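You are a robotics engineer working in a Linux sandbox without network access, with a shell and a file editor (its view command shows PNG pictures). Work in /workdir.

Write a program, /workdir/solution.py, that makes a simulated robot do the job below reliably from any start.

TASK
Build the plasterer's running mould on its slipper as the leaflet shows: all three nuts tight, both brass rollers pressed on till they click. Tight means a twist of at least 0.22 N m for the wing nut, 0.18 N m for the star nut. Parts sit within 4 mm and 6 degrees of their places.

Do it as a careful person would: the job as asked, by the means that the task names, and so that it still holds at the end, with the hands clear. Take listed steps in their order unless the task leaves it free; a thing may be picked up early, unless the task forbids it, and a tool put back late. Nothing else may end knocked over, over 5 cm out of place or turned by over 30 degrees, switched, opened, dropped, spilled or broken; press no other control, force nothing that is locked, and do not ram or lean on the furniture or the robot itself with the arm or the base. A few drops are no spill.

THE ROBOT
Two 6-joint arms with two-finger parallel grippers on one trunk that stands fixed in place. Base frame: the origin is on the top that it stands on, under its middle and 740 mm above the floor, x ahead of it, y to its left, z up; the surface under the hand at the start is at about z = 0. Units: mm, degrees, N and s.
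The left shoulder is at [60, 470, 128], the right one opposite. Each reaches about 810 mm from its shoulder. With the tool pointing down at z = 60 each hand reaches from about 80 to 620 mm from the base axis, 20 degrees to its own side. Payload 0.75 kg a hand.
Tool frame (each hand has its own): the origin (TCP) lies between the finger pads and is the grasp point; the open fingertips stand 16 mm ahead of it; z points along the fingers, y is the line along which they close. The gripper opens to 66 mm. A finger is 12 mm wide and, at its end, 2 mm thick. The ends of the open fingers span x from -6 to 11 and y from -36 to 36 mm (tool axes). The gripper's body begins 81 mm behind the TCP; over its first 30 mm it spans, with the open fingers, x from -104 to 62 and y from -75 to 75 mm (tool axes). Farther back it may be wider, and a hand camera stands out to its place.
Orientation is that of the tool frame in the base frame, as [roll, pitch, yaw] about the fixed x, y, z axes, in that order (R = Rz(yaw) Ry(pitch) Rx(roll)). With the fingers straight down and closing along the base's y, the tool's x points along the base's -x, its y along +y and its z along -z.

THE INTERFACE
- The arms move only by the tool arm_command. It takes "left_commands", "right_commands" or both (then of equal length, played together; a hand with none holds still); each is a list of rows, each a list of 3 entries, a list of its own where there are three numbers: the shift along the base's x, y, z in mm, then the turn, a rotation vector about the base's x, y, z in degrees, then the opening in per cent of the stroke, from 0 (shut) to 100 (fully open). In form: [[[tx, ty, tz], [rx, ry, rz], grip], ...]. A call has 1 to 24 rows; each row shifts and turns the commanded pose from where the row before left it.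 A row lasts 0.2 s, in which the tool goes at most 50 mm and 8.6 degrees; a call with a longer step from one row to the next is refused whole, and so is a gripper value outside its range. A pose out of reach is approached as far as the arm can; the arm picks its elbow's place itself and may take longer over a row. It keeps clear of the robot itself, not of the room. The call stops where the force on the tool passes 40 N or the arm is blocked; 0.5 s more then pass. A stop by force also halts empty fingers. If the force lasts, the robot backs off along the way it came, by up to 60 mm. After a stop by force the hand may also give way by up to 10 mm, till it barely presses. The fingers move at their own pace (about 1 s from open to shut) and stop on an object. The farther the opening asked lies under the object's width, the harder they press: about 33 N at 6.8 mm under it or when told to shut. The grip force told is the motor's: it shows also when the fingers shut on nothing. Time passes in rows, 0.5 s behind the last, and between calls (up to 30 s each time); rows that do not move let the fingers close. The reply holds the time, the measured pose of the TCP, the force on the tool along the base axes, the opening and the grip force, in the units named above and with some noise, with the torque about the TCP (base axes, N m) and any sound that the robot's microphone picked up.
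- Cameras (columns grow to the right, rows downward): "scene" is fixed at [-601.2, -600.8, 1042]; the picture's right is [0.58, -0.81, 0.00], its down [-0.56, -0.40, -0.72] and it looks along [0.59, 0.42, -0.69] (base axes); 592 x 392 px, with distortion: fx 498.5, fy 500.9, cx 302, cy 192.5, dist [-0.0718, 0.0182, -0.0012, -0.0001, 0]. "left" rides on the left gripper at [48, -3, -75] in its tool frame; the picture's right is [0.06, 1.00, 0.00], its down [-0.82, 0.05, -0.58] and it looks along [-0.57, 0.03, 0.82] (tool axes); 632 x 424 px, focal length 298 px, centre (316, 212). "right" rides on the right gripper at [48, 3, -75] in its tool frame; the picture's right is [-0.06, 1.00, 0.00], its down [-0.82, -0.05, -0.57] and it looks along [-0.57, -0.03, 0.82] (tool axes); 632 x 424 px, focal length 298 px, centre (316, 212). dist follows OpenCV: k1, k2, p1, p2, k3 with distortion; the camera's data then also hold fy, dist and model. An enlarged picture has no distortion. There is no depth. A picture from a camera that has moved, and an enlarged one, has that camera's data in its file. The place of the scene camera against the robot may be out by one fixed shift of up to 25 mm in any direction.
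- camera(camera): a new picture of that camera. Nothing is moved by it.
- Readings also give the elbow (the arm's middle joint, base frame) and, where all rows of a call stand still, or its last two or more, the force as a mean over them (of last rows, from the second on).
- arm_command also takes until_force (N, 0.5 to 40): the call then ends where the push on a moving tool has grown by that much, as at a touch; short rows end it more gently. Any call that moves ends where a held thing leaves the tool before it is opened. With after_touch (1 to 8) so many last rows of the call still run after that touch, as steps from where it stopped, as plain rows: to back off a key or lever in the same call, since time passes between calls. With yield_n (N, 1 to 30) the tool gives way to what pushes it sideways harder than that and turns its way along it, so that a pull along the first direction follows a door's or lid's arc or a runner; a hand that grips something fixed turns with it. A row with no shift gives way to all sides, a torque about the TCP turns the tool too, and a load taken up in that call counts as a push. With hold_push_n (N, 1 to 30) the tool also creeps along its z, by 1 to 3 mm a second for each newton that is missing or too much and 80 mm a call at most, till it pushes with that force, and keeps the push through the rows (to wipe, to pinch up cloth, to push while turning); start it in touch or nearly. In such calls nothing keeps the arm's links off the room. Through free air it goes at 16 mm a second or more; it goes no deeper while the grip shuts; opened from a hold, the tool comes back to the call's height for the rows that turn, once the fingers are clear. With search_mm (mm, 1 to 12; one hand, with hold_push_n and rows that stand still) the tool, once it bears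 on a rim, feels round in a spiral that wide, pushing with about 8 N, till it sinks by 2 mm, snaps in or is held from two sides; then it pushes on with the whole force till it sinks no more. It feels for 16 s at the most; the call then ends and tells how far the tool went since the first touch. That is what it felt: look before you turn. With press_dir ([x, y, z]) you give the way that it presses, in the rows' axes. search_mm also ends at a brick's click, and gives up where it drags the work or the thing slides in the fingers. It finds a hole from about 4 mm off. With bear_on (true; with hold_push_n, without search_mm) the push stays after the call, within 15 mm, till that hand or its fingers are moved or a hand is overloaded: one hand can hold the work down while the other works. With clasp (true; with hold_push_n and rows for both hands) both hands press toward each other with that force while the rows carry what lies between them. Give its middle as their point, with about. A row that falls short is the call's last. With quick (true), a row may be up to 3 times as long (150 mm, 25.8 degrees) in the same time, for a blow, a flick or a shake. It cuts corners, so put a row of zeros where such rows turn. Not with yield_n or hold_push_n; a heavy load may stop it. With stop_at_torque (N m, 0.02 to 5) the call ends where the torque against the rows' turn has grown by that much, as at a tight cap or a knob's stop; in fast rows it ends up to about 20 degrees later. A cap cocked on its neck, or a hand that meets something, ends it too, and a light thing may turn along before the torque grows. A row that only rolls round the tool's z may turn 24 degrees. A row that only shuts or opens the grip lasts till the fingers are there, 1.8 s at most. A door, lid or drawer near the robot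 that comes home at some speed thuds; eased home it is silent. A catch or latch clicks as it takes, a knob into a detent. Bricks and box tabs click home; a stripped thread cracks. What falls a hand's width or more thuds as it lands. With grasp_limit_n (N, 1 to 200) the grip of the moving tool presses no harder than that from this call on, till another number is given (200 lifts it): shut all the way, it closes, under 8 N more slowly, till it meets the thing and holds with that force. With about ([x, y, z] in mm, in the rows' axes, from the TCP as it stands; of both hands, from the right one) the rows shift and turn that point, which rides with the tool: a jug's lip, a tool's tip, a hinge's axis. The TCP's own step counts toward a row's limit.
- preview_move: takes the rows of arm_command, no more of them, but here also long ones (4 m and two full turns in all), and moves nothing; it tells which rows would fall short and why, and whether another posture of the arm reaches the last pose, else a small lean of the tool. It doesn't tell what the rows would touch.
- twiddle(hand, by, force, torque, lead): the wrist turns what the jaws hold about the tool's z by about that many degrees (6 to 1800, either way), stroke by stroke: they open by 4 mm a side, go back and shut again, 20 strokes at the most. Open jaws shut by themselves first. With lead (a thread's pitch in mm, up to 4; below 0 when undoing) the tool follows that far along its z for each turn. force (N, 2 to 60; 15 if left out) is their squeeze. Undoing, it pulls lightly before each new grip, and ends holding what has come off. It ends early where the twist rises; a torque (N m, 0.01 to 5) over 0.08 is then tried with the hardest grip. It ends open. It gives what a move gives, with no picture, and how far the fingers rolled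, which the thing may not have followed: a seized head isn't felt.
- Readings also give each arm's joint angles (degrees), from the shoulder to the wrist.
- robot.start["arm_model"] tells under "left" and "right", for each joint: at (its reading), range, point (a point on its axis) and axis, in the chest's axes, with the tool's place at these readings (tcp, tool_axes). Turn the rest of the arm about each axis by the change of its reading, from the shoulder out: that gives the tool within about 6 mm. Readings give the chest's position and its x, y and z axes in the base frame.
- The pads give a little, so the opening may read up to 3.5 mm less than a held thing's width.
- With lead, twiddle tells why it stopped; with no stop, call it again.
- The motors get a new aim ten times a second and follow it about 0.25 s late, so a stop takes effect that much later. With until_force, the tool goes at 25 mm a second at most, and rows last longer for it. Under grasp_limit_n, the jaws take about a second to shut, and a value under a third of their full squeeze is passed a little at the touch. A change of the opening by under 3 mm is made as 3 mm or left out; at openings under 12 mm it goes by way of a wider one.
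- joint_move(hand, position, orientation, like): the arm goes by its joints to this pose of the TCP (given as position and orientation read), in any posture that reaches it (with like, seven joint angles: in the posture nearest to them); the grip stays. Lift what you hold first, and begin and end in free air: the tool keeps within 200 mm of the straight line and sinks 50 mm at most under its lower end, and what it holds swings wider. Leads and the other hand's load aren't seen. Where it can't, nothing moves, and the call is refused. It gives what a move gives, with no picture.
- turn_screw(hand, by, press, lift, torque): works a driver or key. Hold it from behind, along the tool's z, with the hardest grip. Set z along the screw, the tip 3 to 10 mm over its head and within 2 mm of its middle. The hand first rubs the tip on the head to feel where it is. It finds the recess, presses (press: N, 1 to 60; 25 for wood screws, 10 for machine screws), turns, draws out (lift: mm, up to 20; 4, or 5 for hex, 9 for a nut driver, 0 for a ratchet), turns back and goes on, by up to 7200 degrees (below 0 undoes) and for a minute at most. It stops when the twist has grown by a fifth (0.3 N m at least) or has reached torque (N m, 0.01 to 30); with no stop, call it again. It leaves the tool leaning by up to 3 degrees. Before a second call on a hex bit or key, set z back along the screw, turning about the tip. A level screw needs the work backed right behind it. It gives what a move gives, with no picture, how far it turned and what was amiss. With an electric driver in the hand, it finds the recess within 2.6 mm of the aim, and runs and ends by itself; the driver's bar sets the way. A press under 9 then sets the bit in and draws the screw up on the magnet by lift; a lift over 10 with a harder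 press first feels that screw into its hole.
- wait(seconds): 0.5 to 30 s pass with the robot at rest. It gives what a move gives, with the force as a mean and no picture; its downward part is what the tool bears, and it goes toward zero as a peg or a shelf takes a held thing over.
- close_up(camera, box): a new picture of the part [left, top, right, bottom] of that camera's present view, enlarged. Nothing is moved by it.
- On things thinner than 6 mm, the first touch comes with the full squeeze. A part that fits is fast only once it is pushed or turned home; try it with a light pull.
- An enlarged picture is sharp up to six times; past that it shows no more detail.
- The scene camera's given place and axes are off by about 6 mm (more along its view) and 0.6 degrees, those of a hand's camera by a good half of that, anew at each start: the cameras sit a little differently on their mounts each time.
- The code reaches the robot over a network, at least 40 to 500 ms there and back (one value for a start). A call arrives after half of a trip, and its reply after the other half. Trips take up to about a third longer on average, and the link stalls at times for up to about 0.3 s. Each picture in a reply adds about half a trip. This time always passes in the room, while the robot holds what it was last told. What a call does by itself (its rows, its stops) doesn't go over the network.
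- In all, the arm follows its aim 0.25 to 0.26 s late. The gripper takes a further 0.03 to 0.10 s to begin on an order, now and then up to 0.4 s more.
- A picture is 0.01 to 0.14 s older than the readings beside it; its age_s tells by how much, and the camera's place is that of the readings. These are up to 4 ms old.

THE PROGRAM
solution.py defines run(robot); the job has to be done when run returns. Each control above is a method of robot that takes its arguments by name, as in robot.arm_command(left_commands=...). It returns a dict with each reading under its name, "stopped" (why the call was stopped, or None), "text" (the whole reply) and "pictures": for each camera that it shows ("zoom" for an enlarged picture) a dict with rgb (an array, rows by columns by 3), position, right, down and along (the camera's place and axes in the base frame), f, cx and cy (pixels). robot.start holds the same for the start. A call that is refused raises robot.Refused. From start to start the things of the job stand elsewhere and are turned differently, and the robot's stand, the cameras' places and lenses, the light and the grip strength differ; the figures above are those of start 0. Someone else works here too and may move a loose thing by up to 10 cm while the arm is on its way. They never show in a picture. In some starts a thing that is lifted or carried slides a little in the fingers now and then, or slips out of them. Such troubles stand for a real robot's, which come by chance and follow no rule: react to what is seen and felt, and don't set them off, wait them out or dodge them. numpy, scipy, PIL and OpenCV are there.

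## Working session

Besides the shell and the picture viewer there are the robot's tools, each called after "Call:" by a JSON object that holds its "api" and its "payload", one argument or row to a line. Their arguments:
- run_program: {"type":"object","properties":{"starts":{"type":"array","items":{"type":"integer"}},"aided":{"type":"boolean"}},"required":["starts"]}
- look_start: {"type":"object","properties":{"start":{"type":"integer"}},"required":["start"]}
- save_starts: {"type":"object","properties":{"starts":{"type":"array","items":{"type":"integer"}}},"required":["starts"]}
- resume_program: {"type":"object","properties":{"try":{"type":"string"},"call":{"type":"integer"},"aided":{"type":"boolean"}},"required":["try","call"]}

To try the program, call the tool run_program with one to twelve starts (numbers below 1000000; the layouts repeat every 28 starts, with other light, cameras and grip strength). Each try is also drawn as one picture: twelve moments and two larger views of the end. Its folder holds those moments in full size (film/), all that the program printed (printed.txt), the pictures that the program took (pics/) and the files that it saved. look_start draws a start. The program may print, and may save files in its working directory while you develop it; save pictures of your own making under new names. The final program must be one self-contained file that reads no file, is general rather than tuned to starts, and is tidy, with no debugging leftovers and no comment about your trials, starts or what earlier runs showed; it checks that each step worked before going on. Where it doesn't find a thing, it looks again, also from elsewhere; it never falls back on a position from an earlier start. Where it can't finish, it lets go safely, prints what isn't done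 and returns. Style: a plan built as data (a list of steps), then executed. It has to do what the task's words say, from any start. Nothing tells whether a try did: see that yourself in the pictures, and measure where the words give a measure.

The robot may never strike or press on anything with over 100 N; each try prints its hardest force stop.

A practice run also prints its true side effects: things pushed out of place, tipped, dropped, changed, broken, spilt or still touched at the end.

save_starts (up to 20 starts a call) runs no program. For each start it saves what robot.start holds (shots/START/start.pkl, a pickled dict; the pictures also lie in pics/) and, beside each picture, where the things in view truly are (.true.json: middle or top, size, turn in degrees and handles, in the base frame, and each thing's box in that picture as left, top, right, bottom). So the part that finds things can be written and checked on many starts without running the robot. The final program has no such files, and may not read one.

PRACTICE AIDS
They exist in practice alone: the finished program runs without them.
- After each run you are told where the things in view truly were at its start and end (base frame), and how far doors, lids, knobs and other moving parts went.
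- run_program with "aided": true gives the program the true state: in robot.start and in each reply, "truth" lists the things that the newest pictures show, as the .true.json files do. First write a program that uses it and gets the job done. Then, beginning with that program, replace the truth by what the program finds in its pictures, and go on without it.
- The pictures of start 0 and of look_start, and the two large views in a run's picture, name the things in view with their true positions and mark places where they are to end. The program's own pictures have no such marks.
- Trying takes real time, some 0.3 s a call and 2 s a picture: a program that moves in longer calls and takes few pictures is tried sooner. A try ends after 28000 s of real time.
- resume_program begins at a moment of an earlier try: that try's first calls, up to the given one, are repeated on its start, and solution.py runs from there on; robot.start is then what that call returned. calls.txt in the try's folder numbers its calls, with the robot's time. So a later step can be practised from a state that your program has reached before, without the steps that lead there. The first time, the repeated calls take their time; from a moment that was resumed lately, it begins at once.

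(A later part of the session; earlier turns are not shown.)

```bash
cd /workdir/runs/010_start2 && sed -n '/CHECKPOINT/,$p' log.txt | cut -c1-170
```

```text
[18 34s] CHECKPOINT seen
[19 38s] travel miss [ 0.8 -3.6  3.1]
[20 39s]   miss [0.8 0.4 1.4] [-0.1  0.1 -0.2]
[21 40s]   miss [0.  0.4 0.6] [-0.1 -0.   0.2]
[22 41s]   miss [ 1.1 -0.1  0.7] [ 0.3 -0.1  0. ]
[23 41s]   miss [ 0.5 -0.6  0.7] [-0.1 -0.1  0. ]
[24 42s]   miss [-0.2 -0.2  0.5] [-0.1 -0.1  0. ]
[25 42s]   fit 25 left slipper q 0.73 n 238 step [ 0.6  0.1 -0.3  0.1 -0.1  0.1] sd [1.1 1.1 1.1 0.3 0.3 0.3]
[26 44s]   down miss [-0.2  0.8 -1.5]
[28 47s] travel miss [ 0.9  1.  -0.3]
[29 48s]   miss [ 0.8  0.5 -0.4] [-0.   0.  -0.3]
[30 49s]   miss [-1.   0.2  0.2] [-0.  -0.1 -0. ]
[31 50s]   miss [-0.4 -0.3  0.1] [ 0.   0.1 -0. ]
[32 50s]   miss [ 0.6 -0.2  0.3] [-0.  -0.1  0.2]
[33 51s]   miss [ 0.4 -0.5  0.7] [-0.4  0.   0. ]
[34 51s]   fit 34 left slipper q 0.67 n 236 step [ 0.3 -0.  -0.1 -0.  -0.1  0. ] sd [0.8 0.7 0.7 0.2 0.2 0.2]
[35 52s]   down miss [ 1.  -0.1  0.3]
[37 56s] travel miss [-2.9  1.3 -3.2]
[38 57s]   miss [0.7 0.2 1.1] [-0.2 -0.2  0. ]
[39 58s]   miss [0.3 0.8 0.3] [0.  0.  0.1]
[40 59s]   miss [-0.2  0.1  0.7] [-0.   0.2  0.2]
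[41 59s]   miss [ 0.5 -0.4  0.2] [-0.2  0.1  0. ]
[42 60s]   miss [ 1.2  0.3 -0. ] [-0.1 -0.2 -0.1]
[43 60s]   fit 43 left slipper q 0.60 n 243 step [ 0.1 -0.1  0.   0.  -0.  -0. ] sd [0.8 0.7 0.7 0.2 0.2 0.2]
[44 62s]   down miss [-1.1 -1.1 -0.4]
[51 70s]   fit 51 left slipper q 0.85 n 137 step [ 0.9 -0.4 -0.2 -0.1 -0.   0. ] sd [0.9 0.9 0.9 0.2 0.2 0.2]
[53 72s] press 4 [ 0.2 -1.   4.6] [-0.1, -1.1, 0.8]
[55 74s] press 2 [-1.   1.7  0.5] [0.1, 1.3, 2.4]
[57 76s] press 0 [ 0.6 -0.8  0.4] [-0.8, -0.1, 8.7]
[59 78s] press -2 [ 0.6 -0.9  0.4] [-0.2, -0.1, 10.0]
[60 78s]   fit 60 left slipper q 0.95 n 121 step [-0.1 -0.2 -0.4 -0.  -0.   0. ] sd [0.4 0.4 0.4 0.1 0.2 0.1]
[62 80s] press -4 [ 0.7 -0.7  0.8] [0.2, 3.6, 12.4]
[64 81s] press -7 [ 1.  -1.6  0.8] [-1.5, 4.7, 16.6]
[66 83s] press -10 [ 1.7 -2.7  1.1] [-1.3, 5.0, 18.2]
[68 85s] press -15 [ 2.  -5.1  1. ] [-0.3, 5.2, 25.8]
[70 86s] press -20 [ 2.1 -6.   0.7] [-2.8, 8.5, 33.7]
[71 86s]   fit 71 left slipper q 0.96 n 138 step [ 0.  -0.2 -0.1  0.  -0.   0. ] sd [0.3 0.3 0.3 0.1 0.2 0.1]
[73 88s] press -10 [ 1.9 -5.8  1. ] [2.1, -1.1, 13.2]
[75 90s] press 0 [ 0.1 -1.4  1.2] [-1.5, 2.5, -0.6]
[77 92s] press 5 [0.1 1.3 4.4] [1.5, -2.9, -2.2]
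[81 104s] travel miss [-0.2  0.3  1.2]
[82 105s]   miss [1.8 0.4 1.2] [ 0.  -0.4 -0.1]
[83 106s]   miss [0.6 0.4 1.5] [ 0.2 -0.1 -0.1]
[84 107s]   miss [-0.3 -1.1  0.8] [-0.2  0.1  0.1]
[85 108s]   miss [-0.2 -1.4  0.5] [-0.3  0.1 -0. ]
[86 109s]   miss [ 0.4  0.9 -0.1] [ 0.1 -0.  -0.1]
[87 109s]   fit 87 right slipper q 0.65 n 235 step [-0.3  0.7 -0.3 -0.1 -0.   0.1] sd [1.1 1.1 1.2 0.3 0.3 0.3]
[88 110s]   down miss [-1.   0.4 -1.3]
[90 113s] travel miss [-0.1 -0.9 -0.7]
[91 114s]   miss [ 1.   1.1 -0.1] [ 0.   0.2 -0. ]
[92 115s]   miss [0.4 0.1 0.1] [-0.  -0.1  0. ]
[93 116s]   miss [-2.   0.6  0.4] [ 0.1 -0.  -0.2]
[94 117s]   miss [-1.6  1.4  2. ] [ 0.2  0.  -0.1]
[95 118s]   miss [ 1.  -0.5  0.1] [ 0.1 -0.1 -0.1]
[96 118s]   fit 96 right slipper q 0.65 n 239 step [ 0.   0.2  0.2 -0.1 -0.1 -0. ] sd [0.8 0.7 0.7 0.2 0.2 0.2]
[97 119s]   down miss [ 0.3 -0.3  0.3]
[99 122s] travel miss [ 0.6 -0.9 -1.3]
[100 123s]   miss [-0.1  1.6  0.8] [-0.  -0.1 -0.2]
[101 124s]   miss [-0.9  0.4 -0.5] [-0.1  0.1 -0.1]
[102 125s]   miss [1.  1.4 2.9] [ 0.8 -0.1  0. ]
[103 126s]   miss [-0.4 -1.  -0.6] [-0.3  0.2  0. ]
[104 127s]   miss [-1.4  0.6 -1.1] [ 0.   0.1 -0.1]
[105 127s]   fit 105 right slipper q 0.55 n 242 step [ 0.1  0.   0.1 -0.  -0.1  0. ] sd [0.8 0.7 0.7 0.2 0.2 0.2]
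[106 128s]   down miss [-0.6  0.7 -0.9]
[112 136s]   fit 112 right slipper q 0.91 n 174 step [-0.2  1.   0.2 -0.   0.   0.1] sd [0.9 0.9 0.8 0.2 0.2 0.2]
[114 138s] press 4 [0.6 0.  3.7] [0.0, -0.2, 1.2]
[116 140s] press 2 [-0.8  0.   1.6] [-0.4, 0.3, 0.7]
[118 141s] press 0 [-0.8  0.   1.6] [-0.9, -2.3, 8.6]
[120 143s] press -2 [-0.4  0.6  1.5] [-2.3, -1.2, 14.2]
[121 143s]   fit 121 right slipper q 0.86 n 171 step [ 0.1  0.2  0.  -0.  -0.   0. ] sd [0.3 0.3 0.3 0.1 0.2 0.1]
[123 145s] press -4 [0.  1.3 1.5] [-2.5, -2.5, 16.7]
[125 147s] press -7 [0.4 2.  1.4] [-3.1, -4.7, 20.0]
[127 148s] press -10 [0.7 2.5 1.4] [-2.9, -5.8, 24.3]
[129 150s] press -15 [1.7 4.  1.4] [-4.3, -6.6, 34.2]
[130 151s] arm_command {} stopped: stopped in row 1 (right hand): the force on the tool passed its limit at 45 N (the readings are from after the stop); the commanded pos
[131 152s] arm_command {} stopped: None stops so far: 1, the hardest at 45 N
[131 152s] press -20 [3.9 5.6 1.7] [1.3, 0.8, -0.1]
[132 152s]   fit 132 right slipper q 0.86 n 173 step [-0.1  0.1  0.1 -0.   0.   0. ] sd [0.3 0.3 0.3 0.1 0.2 0.1]
[133 153s] arm_command {} stopped: None stops so far: 1, the hardest at 45 N
[134 154s] arm_command {} stopped: None stops so far: 1, the hardest at 45 N
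[134 154s] press -10 [2.6 4.6 1.5] [2.1, 0.8, 19.0]
[135 155s] arm_command {} stopped: None stops so far: 1, the hardest at 45 N
[136 156s] arm_command {} stopped: None stops so far: 1, the hardest at 45 N
[136 156s] press 0 [-0.5  0.5  1.4] [-0.3, -2.0, 3.2]
[137 157s] arm_command {} stopped: None stops so far: 1, the hardest at 45 N
[138 158s] arm_command {} stopped: None stops so far: 1, the hardest at 45 N
[138 158s] press 5 [-2.1 -2.7  2.8] [1.7, 3.0, -1.4]
[139 160s] arm_command {} stopped: None stops so far: 1, the hardest at 45 N
[140 161s] arm_command {} stopped: None stops so far: 1, the hardest at 45 N
[141 165s] arm_command {} stopped: None stops so far: 1, the hardest at 45 N
[141 165s] {'in_preview_move': 5, 'in_arm_command': 202, 'in_camera': 15} cpu 8
```

```bash
cd /workdir && ls && wc -l src/*.py devhooks.py exp1.py && cat mk.sh
```

```text
__pycache__
batch.py
dev.py
dev2.py
devhooks.py
em.pkl
em0.py
em1.py
exp1.py
fit.pkl
fr.py
lay.py
lib0.py
lib1.py
mk.sh
mont.py
old
ov.py
p1.txt
p2.txt
par.pkl
pics
prep.py
probe1.py
runs
shapefit.py
shots
solution.py
src
start0
t1.py
v
  138 src/a_geom.py
  198 src/b_shapes.py
  215 src/c_sight.py
   69 src/d_belief.py
  164 src/e_arm.py
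  205 src/f_cell.py
   77 devhooks.py
   30 exp1.py
 1096 total
#!/bin/bash
# mk.sh [extra files]: build solution.py from the parts
cd /workdir; cat src/*.py "$@" > solution.py; python3 -m py_compile solution.py && python3 -m pyflakes solution.py 2>/dev/null | head
```

```bash
cd /workdir && cat src/a_geom.py src/b_shapes.py
```

```text
from collections import namedtuple

import cv2
import numpy as np
from scipy.linalg import block_diag
from scipy.spatial.transform import Rotation

X, Y, Z = np.eye(3)


# ---------------------------------------------------------------- geometry

def turn(vector):
    """Rotation matrix of a rotation vector in degrees."""
    return cv2.Rodrigues(np.radians(np.array(vector, float)))[0]


def turn_of(matrix):
    """Rotation vector in degrees of a rotation matrix."""
    return Rotation.from_matrix(matrix).as_rotvec(degrees=True)


def pose(place=(0, 0, 0), axes=None):
    T = np.eye(4)
    T[:3, 3] = place
    if axes is not None:
        T[:3, :3] = axes
    return T


def flat(x, y, z=0.0, heading=0.0):
    """An upright pose."""
    return pose((x, y, z), turn(Z * heading))


def inv(T):
    return pose(-T[:3, :3].T @ T[:3, 3], T[:3, :3].T)


def at(T, points):
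    return np.asarray(points, float) @ T[:3, :3].T + T[:3, 3]


def moved(T, shift):
    return pose(T[:3, 3] + shift, T[:3, :3])


def nudge(step):
    """The pose of six numbers: a shift in mm and a turn in degrees."""
    return pose(step[:3], turn(step[3:]))


def step_of(T):
    return np.r_[T[:3, 3], turn_of(T[:3, :3])]


def blend(A, B, share):
    return pose(A[:3, 3] + share * (B[:3, 3] - A[:3, 3]),
                turn(share * turn_of(B[:3, :3] @ A[:3, :3].T)) @ A[:3, :3])


def norm(v):
    return float(np.linalg.norm(v))


def unit(v):
    return v / np.maximum(np.linalg.norm(v, axis=-1, keepdims=True), 1e-9)


def wrap(angle, period=360.0):
    return (angle + period / 2) % period - period / 2


def bearing(v):
    return float(np.degrees(np.arctan2(v[1], v[0])))


def heading_of(T):
    return bearing(T[:3, 1]) - 90


def tilt_of(T):
    return float(np.degrees(np.arccos(np.clip(abs(T[2, 2]), 0, 1))))


def downward(heading, lean=0.0, roll=0.0):
    """Tool axes with the fingers down and the camera looking along the heading.
    A positive lean swings the fingertips back, towards the camera's side."""
    return turn(Z * heading) @ turn(X * roll) @ turn(Y * (lean + 180))


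def twists(T):
    """Base-frame twists (about the origin, in radians) of the six small steps of a frame."""
    R = T[:3, :3]
    G = np.zeros((6, 6))
    G[:3, :3] = R
    G[3:, 3:] = np.radians(R)
    G[:3, 3:] = np.cross(T[:3, 3], G[3:, 3:].T).T
    return G


# ---------------------------------------------------------------- the arms' kinematics

UPPER_ARM = np.array([60.0, 0.0, 300.0])
FOREARM, HAND_LENGTH = 300.0, 199.7
JOINT_LOW = np.array([-76.4, -98.0, 20.0, -170.0, 8.0, -171.0])
JOINT_HIGH = np.array([76.4, 66.0, 174.0, 170.0, 123.0, 171.0])


def forward(shoulder, q):
    """The tool's pose, and each joint's point and axis."""
    R1 = turn(Z * q[0])
    elbow = shoulder + R1 @ turn(Y * q[1]) @ UPPER_ARM
    R3 = R1 @ turn(Y * (q[1] + q[2] - 90))
    wrist = elbow + R3[:, 0] * FOREARM
    R5 = R3 @ turn(X * q[3]) @ turn(Y * q[4])
    T = pose(wrist + R5[:, 0] * HAND_LENGTH, R5 @ turn(X * q[5]) @ turn(Y * 90))
    points = np.array([shoulder, shoulder, elbow, wrist, wrist, wrist])
    axes = np.array([Z, R1[:, 1], R1[:, 1], R3[:, 0], R5[:, 1], R5[:, 0]])
    return T, points, axes


def inverse(shoulder, T):
    """The joint angles of a tool pose; out of reach, the arm is stretched towards it."""
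    w = T[:3, 3] - T[:3, 2] * HAND_LENGTH - shoulder
    swing, far, upper = bearing(w), norm(w), norm(UPPER_ARM)
    inner = np.degrees(np.arccos(np.clip((upper ** 2 + far ** 2 - FOREARM ** 2) / (2 * upper * far), -1, 1)))
    bend = np.degrees(np.arccos(np.clip((far ** 2 - upper ** 2 - FOREARM ** 2) / (2 * upper * FOREARM), -1, 1)))
    crank = bearing(UPPER_ARM[[2, 0]])
    lift, elbow = bearing((w[2], norm(w[:2]))) - inner - crank, bend + crank
    M = (turn(Z * swing) @ turn(Y * (lift + elbow - 90))).T @ T[:3, :3] @ turn(Y * -90)
    pitch = np.degrees(np.arccos(np.clip(M[0, 0], -1, 1)))
    return np.array([swing, lift, elbow, bearing((-M[2, 0], M[1, 0])), pitch, bearing((M[0, 2], M[0, 1]))])


def joint_room(q):
    """Degrees left to the nearest joint limit."""
    return float(min((q - JOINT_LOW).min(), (JOINT_HIGH - q).min()))


# ---------------------------------------------------------------- the things' shapes

BENCH, WOOD, PALE, STEEL, ZINC, GREEN, BRASS, BLACK, HOLE, ROBOT, PAPER = range(11)
BLUNT, SHARP, LIDS = range(3)


class Solid:
    """A convex solid between two rings of corners. It shows no edges, all, or only those of its lids."""

    def __init__(self, low, high, stuff, sharp=SHARP):
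        low, high = np.array(low, float), np.array(high, float)
        n = len(low)
        self.corners = np.vstack([low, high])
        self.stuff, self.sharp = stuff, sharp
        self.middle = self.corners.mean(0)
        self.radius = np.linalg.norm(self.corners - self.middle, axis=1).max()
        low2, high2 = np.roll(low, -1, 0), np.roll(high, -1, 0)
        normals = unit(np.vstack([np.cross(low, low2).sum(0), np.cross(high, high2).sum(0),
                                  np.cross(high2 - low, high - low2)]))
        spots = np.vstack([low.mean(0), high.mean(0), (low + low2 + high + high2) / 4])
        self.normals = normals * np.sign(((spots - self.middle) * normals).sum(1))[:, None]
        self.offsets = (self.normals * spots).sum(1)
        i = np.arange(n)
        j = (i + 1) % n
        self.ends = np.vstack([np.c_[i, j], np.c_[i + n, j + n], np.c_[j, j + n]])
        self.faces = np.vstack([np.c_[0 * i, i + 2], np.c_[0 * i + 1, i + 2], np.c_[i + 2, j + 2]])
        self.creased = (self.normals[self.faces[:, 0]] * self.normals[self.faces[:, 1]]).sum(1) < 0.6

    def hit(self, eye, rays):
        """How far along each ray it is met (inf where missed), and on which face."""
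        towards = rays @ self.normals.T
        towards[np.abs(towards) < 1e-9] = 1e-9
        t = (self.offsets - self.normals @ eye) / towards
        entering = np.where(towards < 0, t, -np.inf)
        face, near = entering.argmax(1), entering.max(1)
        met = (near < np.where(towards > 0, t, np.inf).min(1)) & (near > 0)
        return np.where(met, near, np.inf), face


def prism(outline, axis, low, high, stuff, sharp=SHARP):
    return Solid(np.insert(np.array(outline, float), axis, low, 1),
                 np.insert(np.array(outline, float), axis, high, 1), stuff, sharp)


def box(xs, ys, zs, stuff, sharp=SHARP):
    return prism([(xs[0], ys[0]), (xs[1], ys[0]), (xs[1], ys[1]), (xs[0], ys[1])], 2, *zs, stuff, sharp)


def post(x, y, zs, radius, stuff, top_radius=None, sides=20, sharp=SHARP):
    a = np.arange(sides) * 2 * np.pi / sides
    ring = np.c_[np.cos(a), np.sin(a), 0 * a] * (1 + 3.3 / sides ** 2)
    return Solid(ring * radius + (x, y, zs[0]), ring * (top_radius or radius) + (x, y, zs[1]), stuff, sharp)


def pin(x, y, zs, radius, stuff, chamfer=1.3):
    neck = zs[1] - chamfer
    return [post(x, y, (zs[0], neck), radius, stuff, sharp=BLUNT),
            post(x, y, (neck, zs[1]), radius, stuff, radius - chamfer, sharp=LIDS)]


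def hole(x, y, z, radius):
    return post(x, y, (z - 0.02, z + 0.02), radius, HOLE, sharp=LIDS)


def profile(levels, back, ys, stuff):
    """A plate with a straight back edge; levels are (z, x) points up its moulded front edge."""
    return [prism([(x0, z0), (back, z0), (back, z1), (x1, z1)], 1, *ys, stuff)
            for (z0, x0), (z1, x1) in zip(levels, levels[1:]) if z1 > z0]


def slipper_shape(L=140, W=58, H=22, mx=25.4, my=9.4, mc=0, sx=42, sy=107, sr=4, sh=53, dy=43.8, dr=4, dh=38, px=-50,
                  py=115, pr=4, ph=34.5):
    solids = [box((-W, W), (-L, L), (0, H), WOOD), box((mc - mx, mc + mx), (-my, my), (H - 0.02, H + 0.02), HOLE, LIDS)]
    for s in (1, -1):
        solids += pin(sx, s * sy, (H, sh), sr, STEEL) + pin(sx, s * dy, (H, dh), dr, PALE)
        solids += pin(px, s * py, (H, ph), pr, STEEL)
    return solids


def stock_shape(L=55, T=9, H=124.5, sx=12, sr=3.5, sh=140, tx=25, td=18, a=17.2, b=-36, c=27.5, d=82.3, e=102.3):
    levels = [(0, -L), (a, -L), (a, b), (c, b), (29, -26), (36, -14), (48, -5), (61, -1), (d, 0), (d, -14),
              (93, -17), (101, -27), (e, -37), (e, -L), (H, -L)]
    return (profile(levels, L, (-T, T), WOOD) + [box((-tx, tx), (-T, T), (-td, 0), WOOD)]
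            + pin(sx, 0, (H, sh), sr, STEEL))


def template_shape(f=-55, k=26, y0=-12, y1=-9.5, z0=0, H=126, tb=-30, th=149, fx=-4, fy=9, hx=12, hr=4, d=79.7, e=99.5,
                   ft=2.5):
    levels = [(z0, f), (16, f), (16, -40), (26, -40), (28, -28), (34, -17), (46, -8), (60, -4), (d, -3), (d, -17),
              (91, -21), (98, -29), (e, -39), (e, f), (H, f)]
    return (profile(levels, k, (y0, y1), ZINC) + [box((f, tb), (y0, y1), (H, th), ZINC),
            box((fx, k), (y1, fy), (H - ft, H), ZINC), hole(hx, 0, H, hr)])


def brace_shape(L=56, W=14, F=11.6, T=7.9, H=95, U=42.5, a=-15.6, b=3.6, c=68, d=94.9, h1=22.1, h2=-41.1, hr=4.5):
    return [box((-W, W), (-L, L), (0, F), WOOD), box((-T, T), (U, L), (F, H), WOOD),
            prism([(a, F), (b, F), (U, c), (U, d)], 0, -T, T, WOOD), hole(0, h1, F, hr), hole(0, h2, F, hr)]


def washer_shape(r=10.5, h=5, hr=4.8):
    return [post(0, 0, (0, h), r, STEEL, sides=24, sharp=LIDS), hole(0, 0, h, hr), hole(0, 0, 0, hr)]


def wing_shape(r=7.5, h=10.5, hr=4.2, t=1.8, w=20.6, top=22.5, a=13, b=18.5, c=19, d=14, e=9, f=3):
    outline = np.array([(6.5, f), (12, f + 1.5), (18, e), (w, d), (w, c), (b, top), (a, top - .6), (6.5, h)])
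    return [post(0, 0, (0, h), r, STEEL, sharp=LIDS), hole(0, 0, h, hr)] + [
        prism(outline * (s, 1), 0, -t, t, STEEL) for s in (1, -1)]


def star_shape(r=7.5, h=17, top=27.5, c=11.5, l=5.5, core=13.9):
    lobes = [post(c * np.cos(a), c * np.sin(a), (h, top), l, BLACK, sides=14) for a in np.radians(np.arange(0, 360, 60))]
    return lobes + [post(0, 0, (0, h), r, BLACK), post(0, 0, (h, top), core, BLACK)]


def roller_shape(r=12, h=15.5, top=18, tr=5):
    return [post(0, 0, (0, h), r, BRASS, sides=28), post(0, 0, (h, top), r, BRASS, tr, sides=28)]


def tray_shape(W=60, L=75, H=8, px=-28, py=40, pr=7.5, ph=18, qr=3, qh=24):
    solids = [box((-W, W), (-L, L), (0, H), GREEN)]
    for s in (1, -1):
        solids += [post(px, s * py, (H, ph), pr, GREEN, sharp=BLUNT)] + pin(px, s * py, (ph, qh), qr, STEEL)
    return solids


def socket_shape(L=62, W=31.5, H=22):
    return [box((-L, L), (-W, W), (0, H), GREEN)]


def hanger_shape(x0=-27, x1=49, y0=-21, y1=37, H=8, a=-60, b=32.6, c=-22, d=-6, e=12.5, f=-4, g=26, w=9):
    return [box((x0, x1), (y0, y1), (0, H), GREEN), box((a, b), (c, d), (0, e), GREEN),
            box((f, g), (-w, w), (H, 137.5), GREEN)] + pin(12, 0, (137.5, 147), 2.7, STEEL)


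def leaflet_shape():
    return [prism([(-96, 0), (-93, 0), (60, 263), (57, 265)], 1, -210, 210, PAPER),
            prism([(-93, 0), (96, 0), (60, 263)], 1, -205, 205, PAPER, BLUNT)]


def trunk_shape():
    solids = [post(0, 0, (0, 80), 48, ROBOT, sides=12, sharp=BLUNT), post(-8, 0, (80, 700), 28, ROBOT, sides=8, sharp=BLUNT)]
    for y in (470, -470):
        solids += [post(60, y, (0, 14), 104, ROBOT, sides=8, sharp=BLUNT),
                   post(60, y, (14, 150), 58, ROBOT, sides=12, sharp=BLUNT),
                   box((-125, 0), (y - 45, y + 45), (0, 75), ROBOT, BLUNT)]
    return solids


def finger_shape(opening):
    """Both fingers in the tool's frame."""
    solids = []
    for side in (1, -1):
        rings = [[(x, side * (opening / 2 + y), z) for x, y in ((x0, y0), (x1, y0), (x1, y1), (x0, y1))]
                 for x0, x1, y0, y1, z in ((-1.84, 8.15, 0, 1.37, 15.5), (-20.2, 18.35, 5.1, 23.5, -35),
                                           (-24, 27, 4, 27, -43), (-28, 30, 4, 28, -58), (-22, 22, 4, 24, -78))]
        solids += [Solid(a, b, ROBOT, BLUNT if k else SHARP) for k, (a, b) in enumerate(zip(rings, rings[1:]))]
    return solids


HAND = [box((-30, 30), (-75, 75), (-104, -78), ROBOT, BLUNT), box((28, 63), (-18, 18), (-100, -66), ROBOT, BLUNT),
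        prism([(-30, -112), (-72, -92), (-104, -104), (-98, -142), (-30, -140)], 1, -24, 24, ROBOT, BLUNT),
        box((-30, 30), (-30, 30), (-225, -104), ROBOT, BLUNT)]
LINK = [box((-25, 320), (-27, 27), (-27, 27), ROBOT, BLUNT)]


def skin(solids, spacing):
    """Points all over the surfaces of some solids."""
    def divide(a, b):
        return np.linspace(a, b, int(np.linalg.norm(b - a, axis=-1).max() / spacing) + 2)

    points = []
    for solid in solids:
        rings = solid.corners.reshape(2, -1, 3)
        rims = np.concatenate([divide(rings[:, k - 1], rings[:, k])[1:] for k in range(rings.shape[1])])
        middles = rings.mean(1)
        points += [divide(rims[:, 0], rims[:, 1])] + [divide(rims[:, k], 0 * rims[:, k] + middles[k]) for k in (0, 1)]
    points = np.vstack([p.reshape(-1, 3) for p in points])
    return points[np.unique(np.floor(points / (0.5 * spacing)), axis=0, return_index=True)[1]]


def gaps(points, bodies, within):
    """Each point's distance from the nearest of some (solids, pose) bodies, as far as it is within that much."""
    gap = np.full(len(points), float(within))
    for solids, T in bodies:
        corners = np.vstack([solid.corners for solid in solids])
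        local = at(inv(T), points)
        close = np.flatnonzero(((local > corners.min(0) - within) & (local < corners.max(0) + within)).all(1))
        local = local[close]
        for solid in solids if len(close) else ():
            outside = np.maximum(np.maximum(solid.corners.min(0) - local, local - solid.corners.max(0)), 0)
            boxed = np.sqrt((outside ** 2).sum(1))
            near = np.flatnonzero(boxed < within)
            if len(near) and solid.stuff != HOLE:
                planes = (local[near] @ solid.normals.T - solid.offsets).max(1)
                gap[close[near]] = np.minimum(gap[close[near]], np.where(planes > 0, np.maximum(planes, boxed[near]), planes))
    return gap
```

```bash
cd /workdir && cat src/c_sight.py src/d_belief.py
```

```text
# ---------------------------------------------------------------- seeing

class Picture:
    """A picture with its lens. The camera's axes are right, down and along."""

    def __init__(self, data):
        self.rgb = np.ascontiguousarray(data["rgb"])
        self.f = float(data["f"])
        self.centre = np.array([data["cx"], data["cy"]], float) - 0.5
        self.size = np.array(self.rgb.shape[1::-1])
        axes = Rotation.from_matrix(np.array([data["right"], data["down"], data["along"]]).T).as_matrix()
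        self.told = pose(data["position"], axes)
        self.smooth = cv2.GaussianBlur(self.rgb.astype(np.float32), (0, 0), 0.6)

    def project(self, camera, points):
        p = at(inv(camera), points)
        return self.centre + self.f * p[..., :2] / np.maximum(p[..., 2:], 1.0), p[..., 2]

    def rays(self, camera, pixels):
        """Base-frame rays, each one unit deep."""
        d = (np.asarray(pixels, float) - self.centre) / self.f
        return np.concatenate([d, np.ones_like(d[..., :1])], -1) @ camera[:3, :3].T

    def on_level(self, camera, pixels, z):
        rays = self.rays(camera, pixels)
        return camera[:3, 3] + rays * ((z - camera[2, 3]) / np.minimum(rays[..., 2:], -1e-3))

    def holds(self, pixels, margin=0):
        return ((pixels >= margin) & (pixels <= self.size - 1 - margin)).all(-1)


def sample(image, pixels):
    pixels = pixels.astype(np.float32)
    return cv2.remap(image, pixels[..., 0], pixels[..., 1], cv2.INTER_LINEAR, borderMode=cv2.BORDER_REPLICATE)


def cast(bodies, eye, rays):
    """What each ray meets first among (solids, pose) bodies: depth, body, stuff and face normal."""
    depth = np.full(len(rays), np.inf)
    which = np.full(len(rays), -1)
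    stuff = np.full(len(rays), BENCH)
    normal = np.tile(Z, (len(rays), 1))
    for k, (solids, T) in enumerate(bodies):
        local, start = rays @ T[:3, :3], at(inv(T), eye)
        directions = unit(local)
        for solid in solids if len(rays) else ():
            away = solid.middle - start
            slack = away @ away - solid.radius ** 2
            near = np.flatnonzero(directions @ away > np.sqrt(slack)) if slack > 0 else np.arange(len(rays))
            if len(near):
                t, face = solid.hit(start, local[near])
                first = t < depth[near] - 1e-4
                near = near[first]
                depth[near], which[near], stuff[near] = t[first], k, solid.stuff
                normal[near] = solid.normals[face[first]] @ T[:3, :3].T
    return depth, which, stuff, normal


class Outline:
    """Points on the edges that a body should show among others, with what lies on either side."""

    def __init__(self, picture, camera, body, others, spacing=4.0):
        eye, found, (solids, T) = camera[:3, 3], [np.zeros((0, 9))], body
        start = at(inv(T), eye)
        for s, solid in enumerate(solids):
            front = (solid.normals @ start > solid.offsets)[solid.faces]
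            shown = (front[:, 0] != front[:, 1]) | (front[:, 0] & solid.creased)
            edges = np.flatnonzero(front[:, 0] & (solid.faces[:, 0] < 2) if solid.sharp == LIDS else shown)
            if solid.sharp == BLUNT or not len(edges):
                continue
            ends = at(T, solid.corners)[solid.ends[edges]]
            pixels, depth = picture.project(camera, ends)
            length = np.minimum(np.linalg.norm(pixels[:, 1] - pixels[:, 0], axis=1), 1500) * (depth.max(1) > 15)
            counts = np.diff(np.r_[0, np.floor(np.cumsum(length) / spacing + 0.5)]).astype(int)
            e = np.repeat(np.arange(len(edges)), counts)
            share = (np.arange(len(e)) - np.repeat(np.cumsum(counts) - counts, counts) + 0.5) / counts[e]
            along = ends[e, 1] - ends[e, 0]
            found.append(np.c_[ends[e, 0] + share[:, None] * along, unit(along), 0 * e + s, edges[e], share])
        found = np.vstack(found)
        found = found[at(inv(camera), found[:, :3])[:, 2] > 15]
        found = found[picture.holds(picture.project(camera, found[:, :3])[0], 4)]
        points, n = found[:, :3], len(found)
        pixels, depth = picture.project(camera, points)
        tangent = unit(picture.project(camera, points + 0.1 * found[:, 3:6])[0] - pixels)
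        across = tangent[:, ::-1] * (1, -1)
        probes = pixels + np.array([0, -0.7, 0.7, -2.5, 2.5, -5, 5])[:, None, None] * across
        far, _, stuff, normal = (a.reshape(7, n, *a.shape[1:]) for a in
                                 cast([body] + others, eye, picture.rays(camera, probes.reshape(-1, 2))))
        plain = (stuff[1] == stuff[3]) & (stuff[2] == stuff[4])
        same = (stuff[1] == stuff[2]) & (((normal[1] * normal[2]).sum(1) > 0.6) | np.isin(stuff[1], (BLACK, BRASS, ROBOT)))
        keep = (far[0] > depth - 0.6) & plain & ~same & ((stuff != ROBOT).all(0) | (solids[0].stuff == ROBOT))
        self.points, self.pixels, self.depth, self.across = points[keep], pixels[keep], depth[keep], across[keep]
        self.stuff, self.source = stuff[1:3, keep].T, found[keep, 6:]


# Typical log(red / green), log(blue / green) and log brightness of each stuff.
TINTS = np.array([[0.17, -0.38, 5.1], [0.55, -0.42, 4.5], [0.3, -0.4, 4.9], [0.03, -0.05, 4.8], [0.03, -0.05, 4.5],
                  [-0.2, -0.22, 4.5], [0.35, -1.1, 4.7], [0.05, -0.03, 3.4], [0.2, -0.2, 3.2], [0.05, -0.1, 2.8],
                  [0.04, -0.1, 5.3]])
SURE_SHADE = np.isin(np.arange(len(TINTS)), (BLACK, HOLE, ROBOT))


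def tints(rgb):
    logs = np.log(rgb + 8.0)
    return np.stack([logs[..., 0] - logs[..., 1], logs[..., 2] - logs[..., 1], np.log(rgb.mean(-1) + 12.0)], -1)


def edge_merit(change, stuff):
    """How well a change of tints across an edge (points by trials by 3) suits the stuffs on its sides; 0 to 1."""
    expected = TINTS[stuff[:, 1]] - TINTS[stuff[:, 0]]
    shaded = SURE_SHADE[stuff].any(1)
    colour = expected[:, :2] * ~shaded[:, None]
    size = np.linalg.norm(colour, axis=1)
    hue = (change[..., :2] * unit(colour)[:, None]).sum(-1) / np.clip(0.45 * size, 0.07, 0.2)[:, None]
    shade = np.where(shaded[:, None], change[..., 2] * np.sign(expected[:, 2:]) / 0.6, np.abs(change[..., 2]) / 0.3)
    share = np.where(size > 0.12, 0.65, 0.0)[:, None]
    return np.maximum(share * np.tanh(hue) + (1 - share) * np.tanh(shade), 0)


def edge_profiles(picture, outline, reach):
    """Merit and steepness at half-pixel steps across each outline point."""
    steps = np.arange(-2 * reach - 3, 2 * reach + 4) / 2
    spots = outline.pixels[:, None] + steps[None, :, None] * outline.across[:, None]
    along = (outline.across[:, ::-1] * (1, -1))[:, None]
    rgb = sum(sample(picture.smooth, spots + k * along) for k in (-1.2, 0, 1.2)) / 3
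    tint = tints(rgb)
    merit = edge_merit(tint[:, 6:] - tint[:, :-6], outline.stuff) * picture.holds(spots[:, 3:-3], 1)
    return steps[3:-3], merit, np.linalg.norm(rgb[:, 4:-2] - rgb[:, 2:-4], axis=2)


def find_edges(picture, outline, reach):
    """How far across each outline point its edge lies, in pixels, and how clear that edge is."""
    steps, merit, steep = edge_profiles(picture, outline, reach)
    peak = (steep[:, 1:-1] >= steep[:, :-2]) & (steep[:, 1:-1] > steep[:, 2:])
    rating = merit[:, 1:-1] * peak * np.tanh(steep[:, 1:-1] / 12) * (steep[:, 1:-1] / steep.max(1, keepdims=True).clip(1)) ** 0.3
    best = (rating * (1 - 0.4 * (steps[1:-1] / reach) ** 2)).argmax(1)
    rows = np.arange(len(best))
    a, b, c = (steep[rows, best + k] for k in range(3))
    return steps[best + 1] + 0.25 * (a - c) / np.minimum(a - 2 * b + c, -1e-6).clip(None, -np.abs(a - c) / 2), rating[rows, best]


def pixel_rows(picture, camera, points):
    """How each point's column and row change with each base-frame twist of its body."""
    p = at(inv(camera), points)
    g = (np.eye(3)[:2] - (p[:, :2] / p[:, 2:])[:, :, None] * Z) * (picture.f / p[:, 2, None, None]) @ camera[:3, :3].T
    return np.concatenate([g, np.cross(points[:, None], g)], 2)


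def edge_rows(picture, camera, points, across):
    return np.einsum("ni,nij->nj", across, pixel_rows(picture, camera, points))


def seek(picture, outline, spread, rng, tries=1500):
    """The best match of an outline whose pixels move by spread @ z, for z of unit variance: an annealed search."""
    chosen = rng.permutation(len(outline.pixels))[:220]
    pixels, across, stuff = outline.pixels[chosen, None], outline.across[chosen, None], outline.stuff[chosen]
    _, sizes, ways = np.linalg.svd(spread[chosen].reshape(2 * len(chosen), -1), full_matrices=False)
    sizes = sizes / np.sqrt(len(chosen))
    ways, sizes = ways[sizes > 0.3][:9], sizes[sizes > 0.3][:9]
    if not len(sizes):
        return np.zeros(spread.shape[2])
    basis = spread[chosen] @ ways.T
    z = rng.normal(size=(2 * tries, len(sizes))) * 1.15
    z[0] = 0
    gaps = np.geomspace(max(sizes[0] / 3.5, 2.0), 1.3, 6)
    for gap in gaps:
        tint = tints(cv2.GaussianBlur(picture.smooth, (0, 0), 0.45 * gap))
        spots = pixels + (basis @ z.T).transpose(0, 2, 1)
        merit = edge_merit(sample(tint, spots + gap * across) - sample(tint, spots - gap * across), stuff)
        score = np.where(picture.holds(spots), merit, 0.3).mean(0) - 0.004 * (z ** 2).sum(1)
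        best = z[np.argsort(-score)[:tries // 25]]
        jitter = np.minimum(0.8 * gap / sizes, 0.7) * rng.uniform(0.15, 1, (tries, 1))
        z = np.vstack([best, best[rng.integers(len(best), size=tries)] + rng.normal(size=(tries, len(sizes))) * jitter])
    return best[0] @ ways


Match = namedtuple("Match", "step weight quality count")


def match(picture, camera, body, others, spread, rng):
    """Fit a body to a picture's edges, by a step from its pose that has the covariance spread beforehand.
    Gives that step, the information that the edges hold about it, and the share of them that was seen."""
    solids, T = body
    step, root, prior = np.zeros(6), np.linalg.cholesky(spread), np.linalg.inv(spread)

    def outline(spacing):
        return Outline(picture, camera, (solids, T @ nudge(step)), others, spacing)

    edges = outline(6.0)
    if len(edges.points) < 8:
        return None
    scale = picture.f / np.median(edges.depth)
    spacing = np.clip(len(edges.points) / 40, 2.5, 12)
    for share in (1.0, 0.3):
        swing = pixel_rows(picture, camera, edges.points) @ twists(T @ nudge(step)) @ root * share
        if len(swing) >= 8 and np.sqrt((swing ** 2).sum((1, 2)).mean()) > 2.0:
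            step = step + share * root @ seek(picture, edges, swing, rng)
            edges = outline(spacing)
    blur = np.hypot(0.45, 0.12 * scale)
    for reach in (7, 5, 4, 3.5):
        edges = outline(spacing)
        if len(edges.points) < 12:
            return None
        offsets, clear = find_edges(picture, edges, int(np.ceil(reach * blur)))
        rows = edge_rows(picture, camera, edges.points, edges.across) @ twists(T @ nudge(step))
        change = np.zeros(6)
        for width in (0.7 * reach, 0.5 * reach, 0.4 * reach):
            misses = (offsets - rows @ change) / blur
            weights = clear / (1 + (misses / width) ** 2) ** 2 / blur ** 2 * min(1, 40 / len(rows))
            weight = rows.T @ (rows * weights[:, None])
            change = np.linalg.solve(weight + prior, rows.T @ (weights * offsets) - prior @ step)
        step = step + change
    return Match(step, weight, float(((clear > 0.25) & (np.abs(misses) < 2)).mean()), len(rows))


# ---------------------------------------------------------------- what is known

class Belief:
    """One Gaussian estimate of the arms' errors, the cameras' mounts and the things' poses."""

    def __init__(self):
        self.cov, self.members = np.zeros((0, 0)), []

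    def enrol(self, member, spreads):
        self.members.append(member)
        self.cov = block_diag(self.cov, np.diag(np.square(spreads)))
        return slice(len(self.cov) - len(spreads), len(self.cov))

    def between(self, body, frame):
        """How the unknowns move a body against a frame, as steps in the body's own axes."""
        return np.linalg.solve(twists(body.pose), body.rows() - (0 if frame is None else frame.rows()))

    def spread(self, body, frame, play=(0.12, 0.12, 0.12, 0.06, 0.06, 0.06)):
        rows = self.between(body, frame)
        return rows @ self.cov @ rows.T + np.diag(np.square(play))

    def learn(self, body, frame, spread, step, weight):
        """Take in that the body stands that step off against the frame."""
        lever = self.cov @ self.between(body, frame).T
        change = lever @ np.linalg.solve(spread, step)
        self.cov -= lever @ np.linalg.solve(np.eye(6) + weight @ spread, weight) @ lever.T
        self.cov = (self.cov + self.cov.T) / 2
        for member in self.members:
            member.correct(change[member.slots])


class Body:
    """Solids that rest on the bench (no parent), on another body or in a hand."""

    def __init__(self, belief, name, solids):
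        self.belief, self.name, self.solids = belief, name, solids
        self.parent, self.local, self.known = None, np.eye(4), False
        self.slots = belief.enrol(self, np.zeros(6))

    @property
    def pose(self):
        return self.local if self.parent is None else self.parent.pose @ self.local

    @property
    def shape(self):
        return self.solids, self.pose

    def rows(self):
        rows = np.zeros((6, len(self.belief.cov))) if self.parent is None else self.parent.rows()
        rows[:, self.slots] += twists(self.pose)
        return rows

    def correct(self, step):
        self.local = self.local @ nudge(step)

    def put(self, parent, T, spreads, frame=None):
        """Start afresh from this pose, unsure by the spreads along and about a frame's axes."""
        self.parent, self.known = parent, True
        self.local = T if parent is None else inv(parent.pose) @ T
        self.belief.cov[self.slots] = self.belief.cov[:, self.slots] = 0
        self.loosen(spreads, frame)

    def loosen(self, spreads, frame=None):
        root = np.diag(np.array(spreads, float))
        if frame is not None:
            root = np.linalg.solve(twists(self.pose), twists(frame) @ root)
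        self.belief.cov[self.slots, self.slots] += root @ root.T
```

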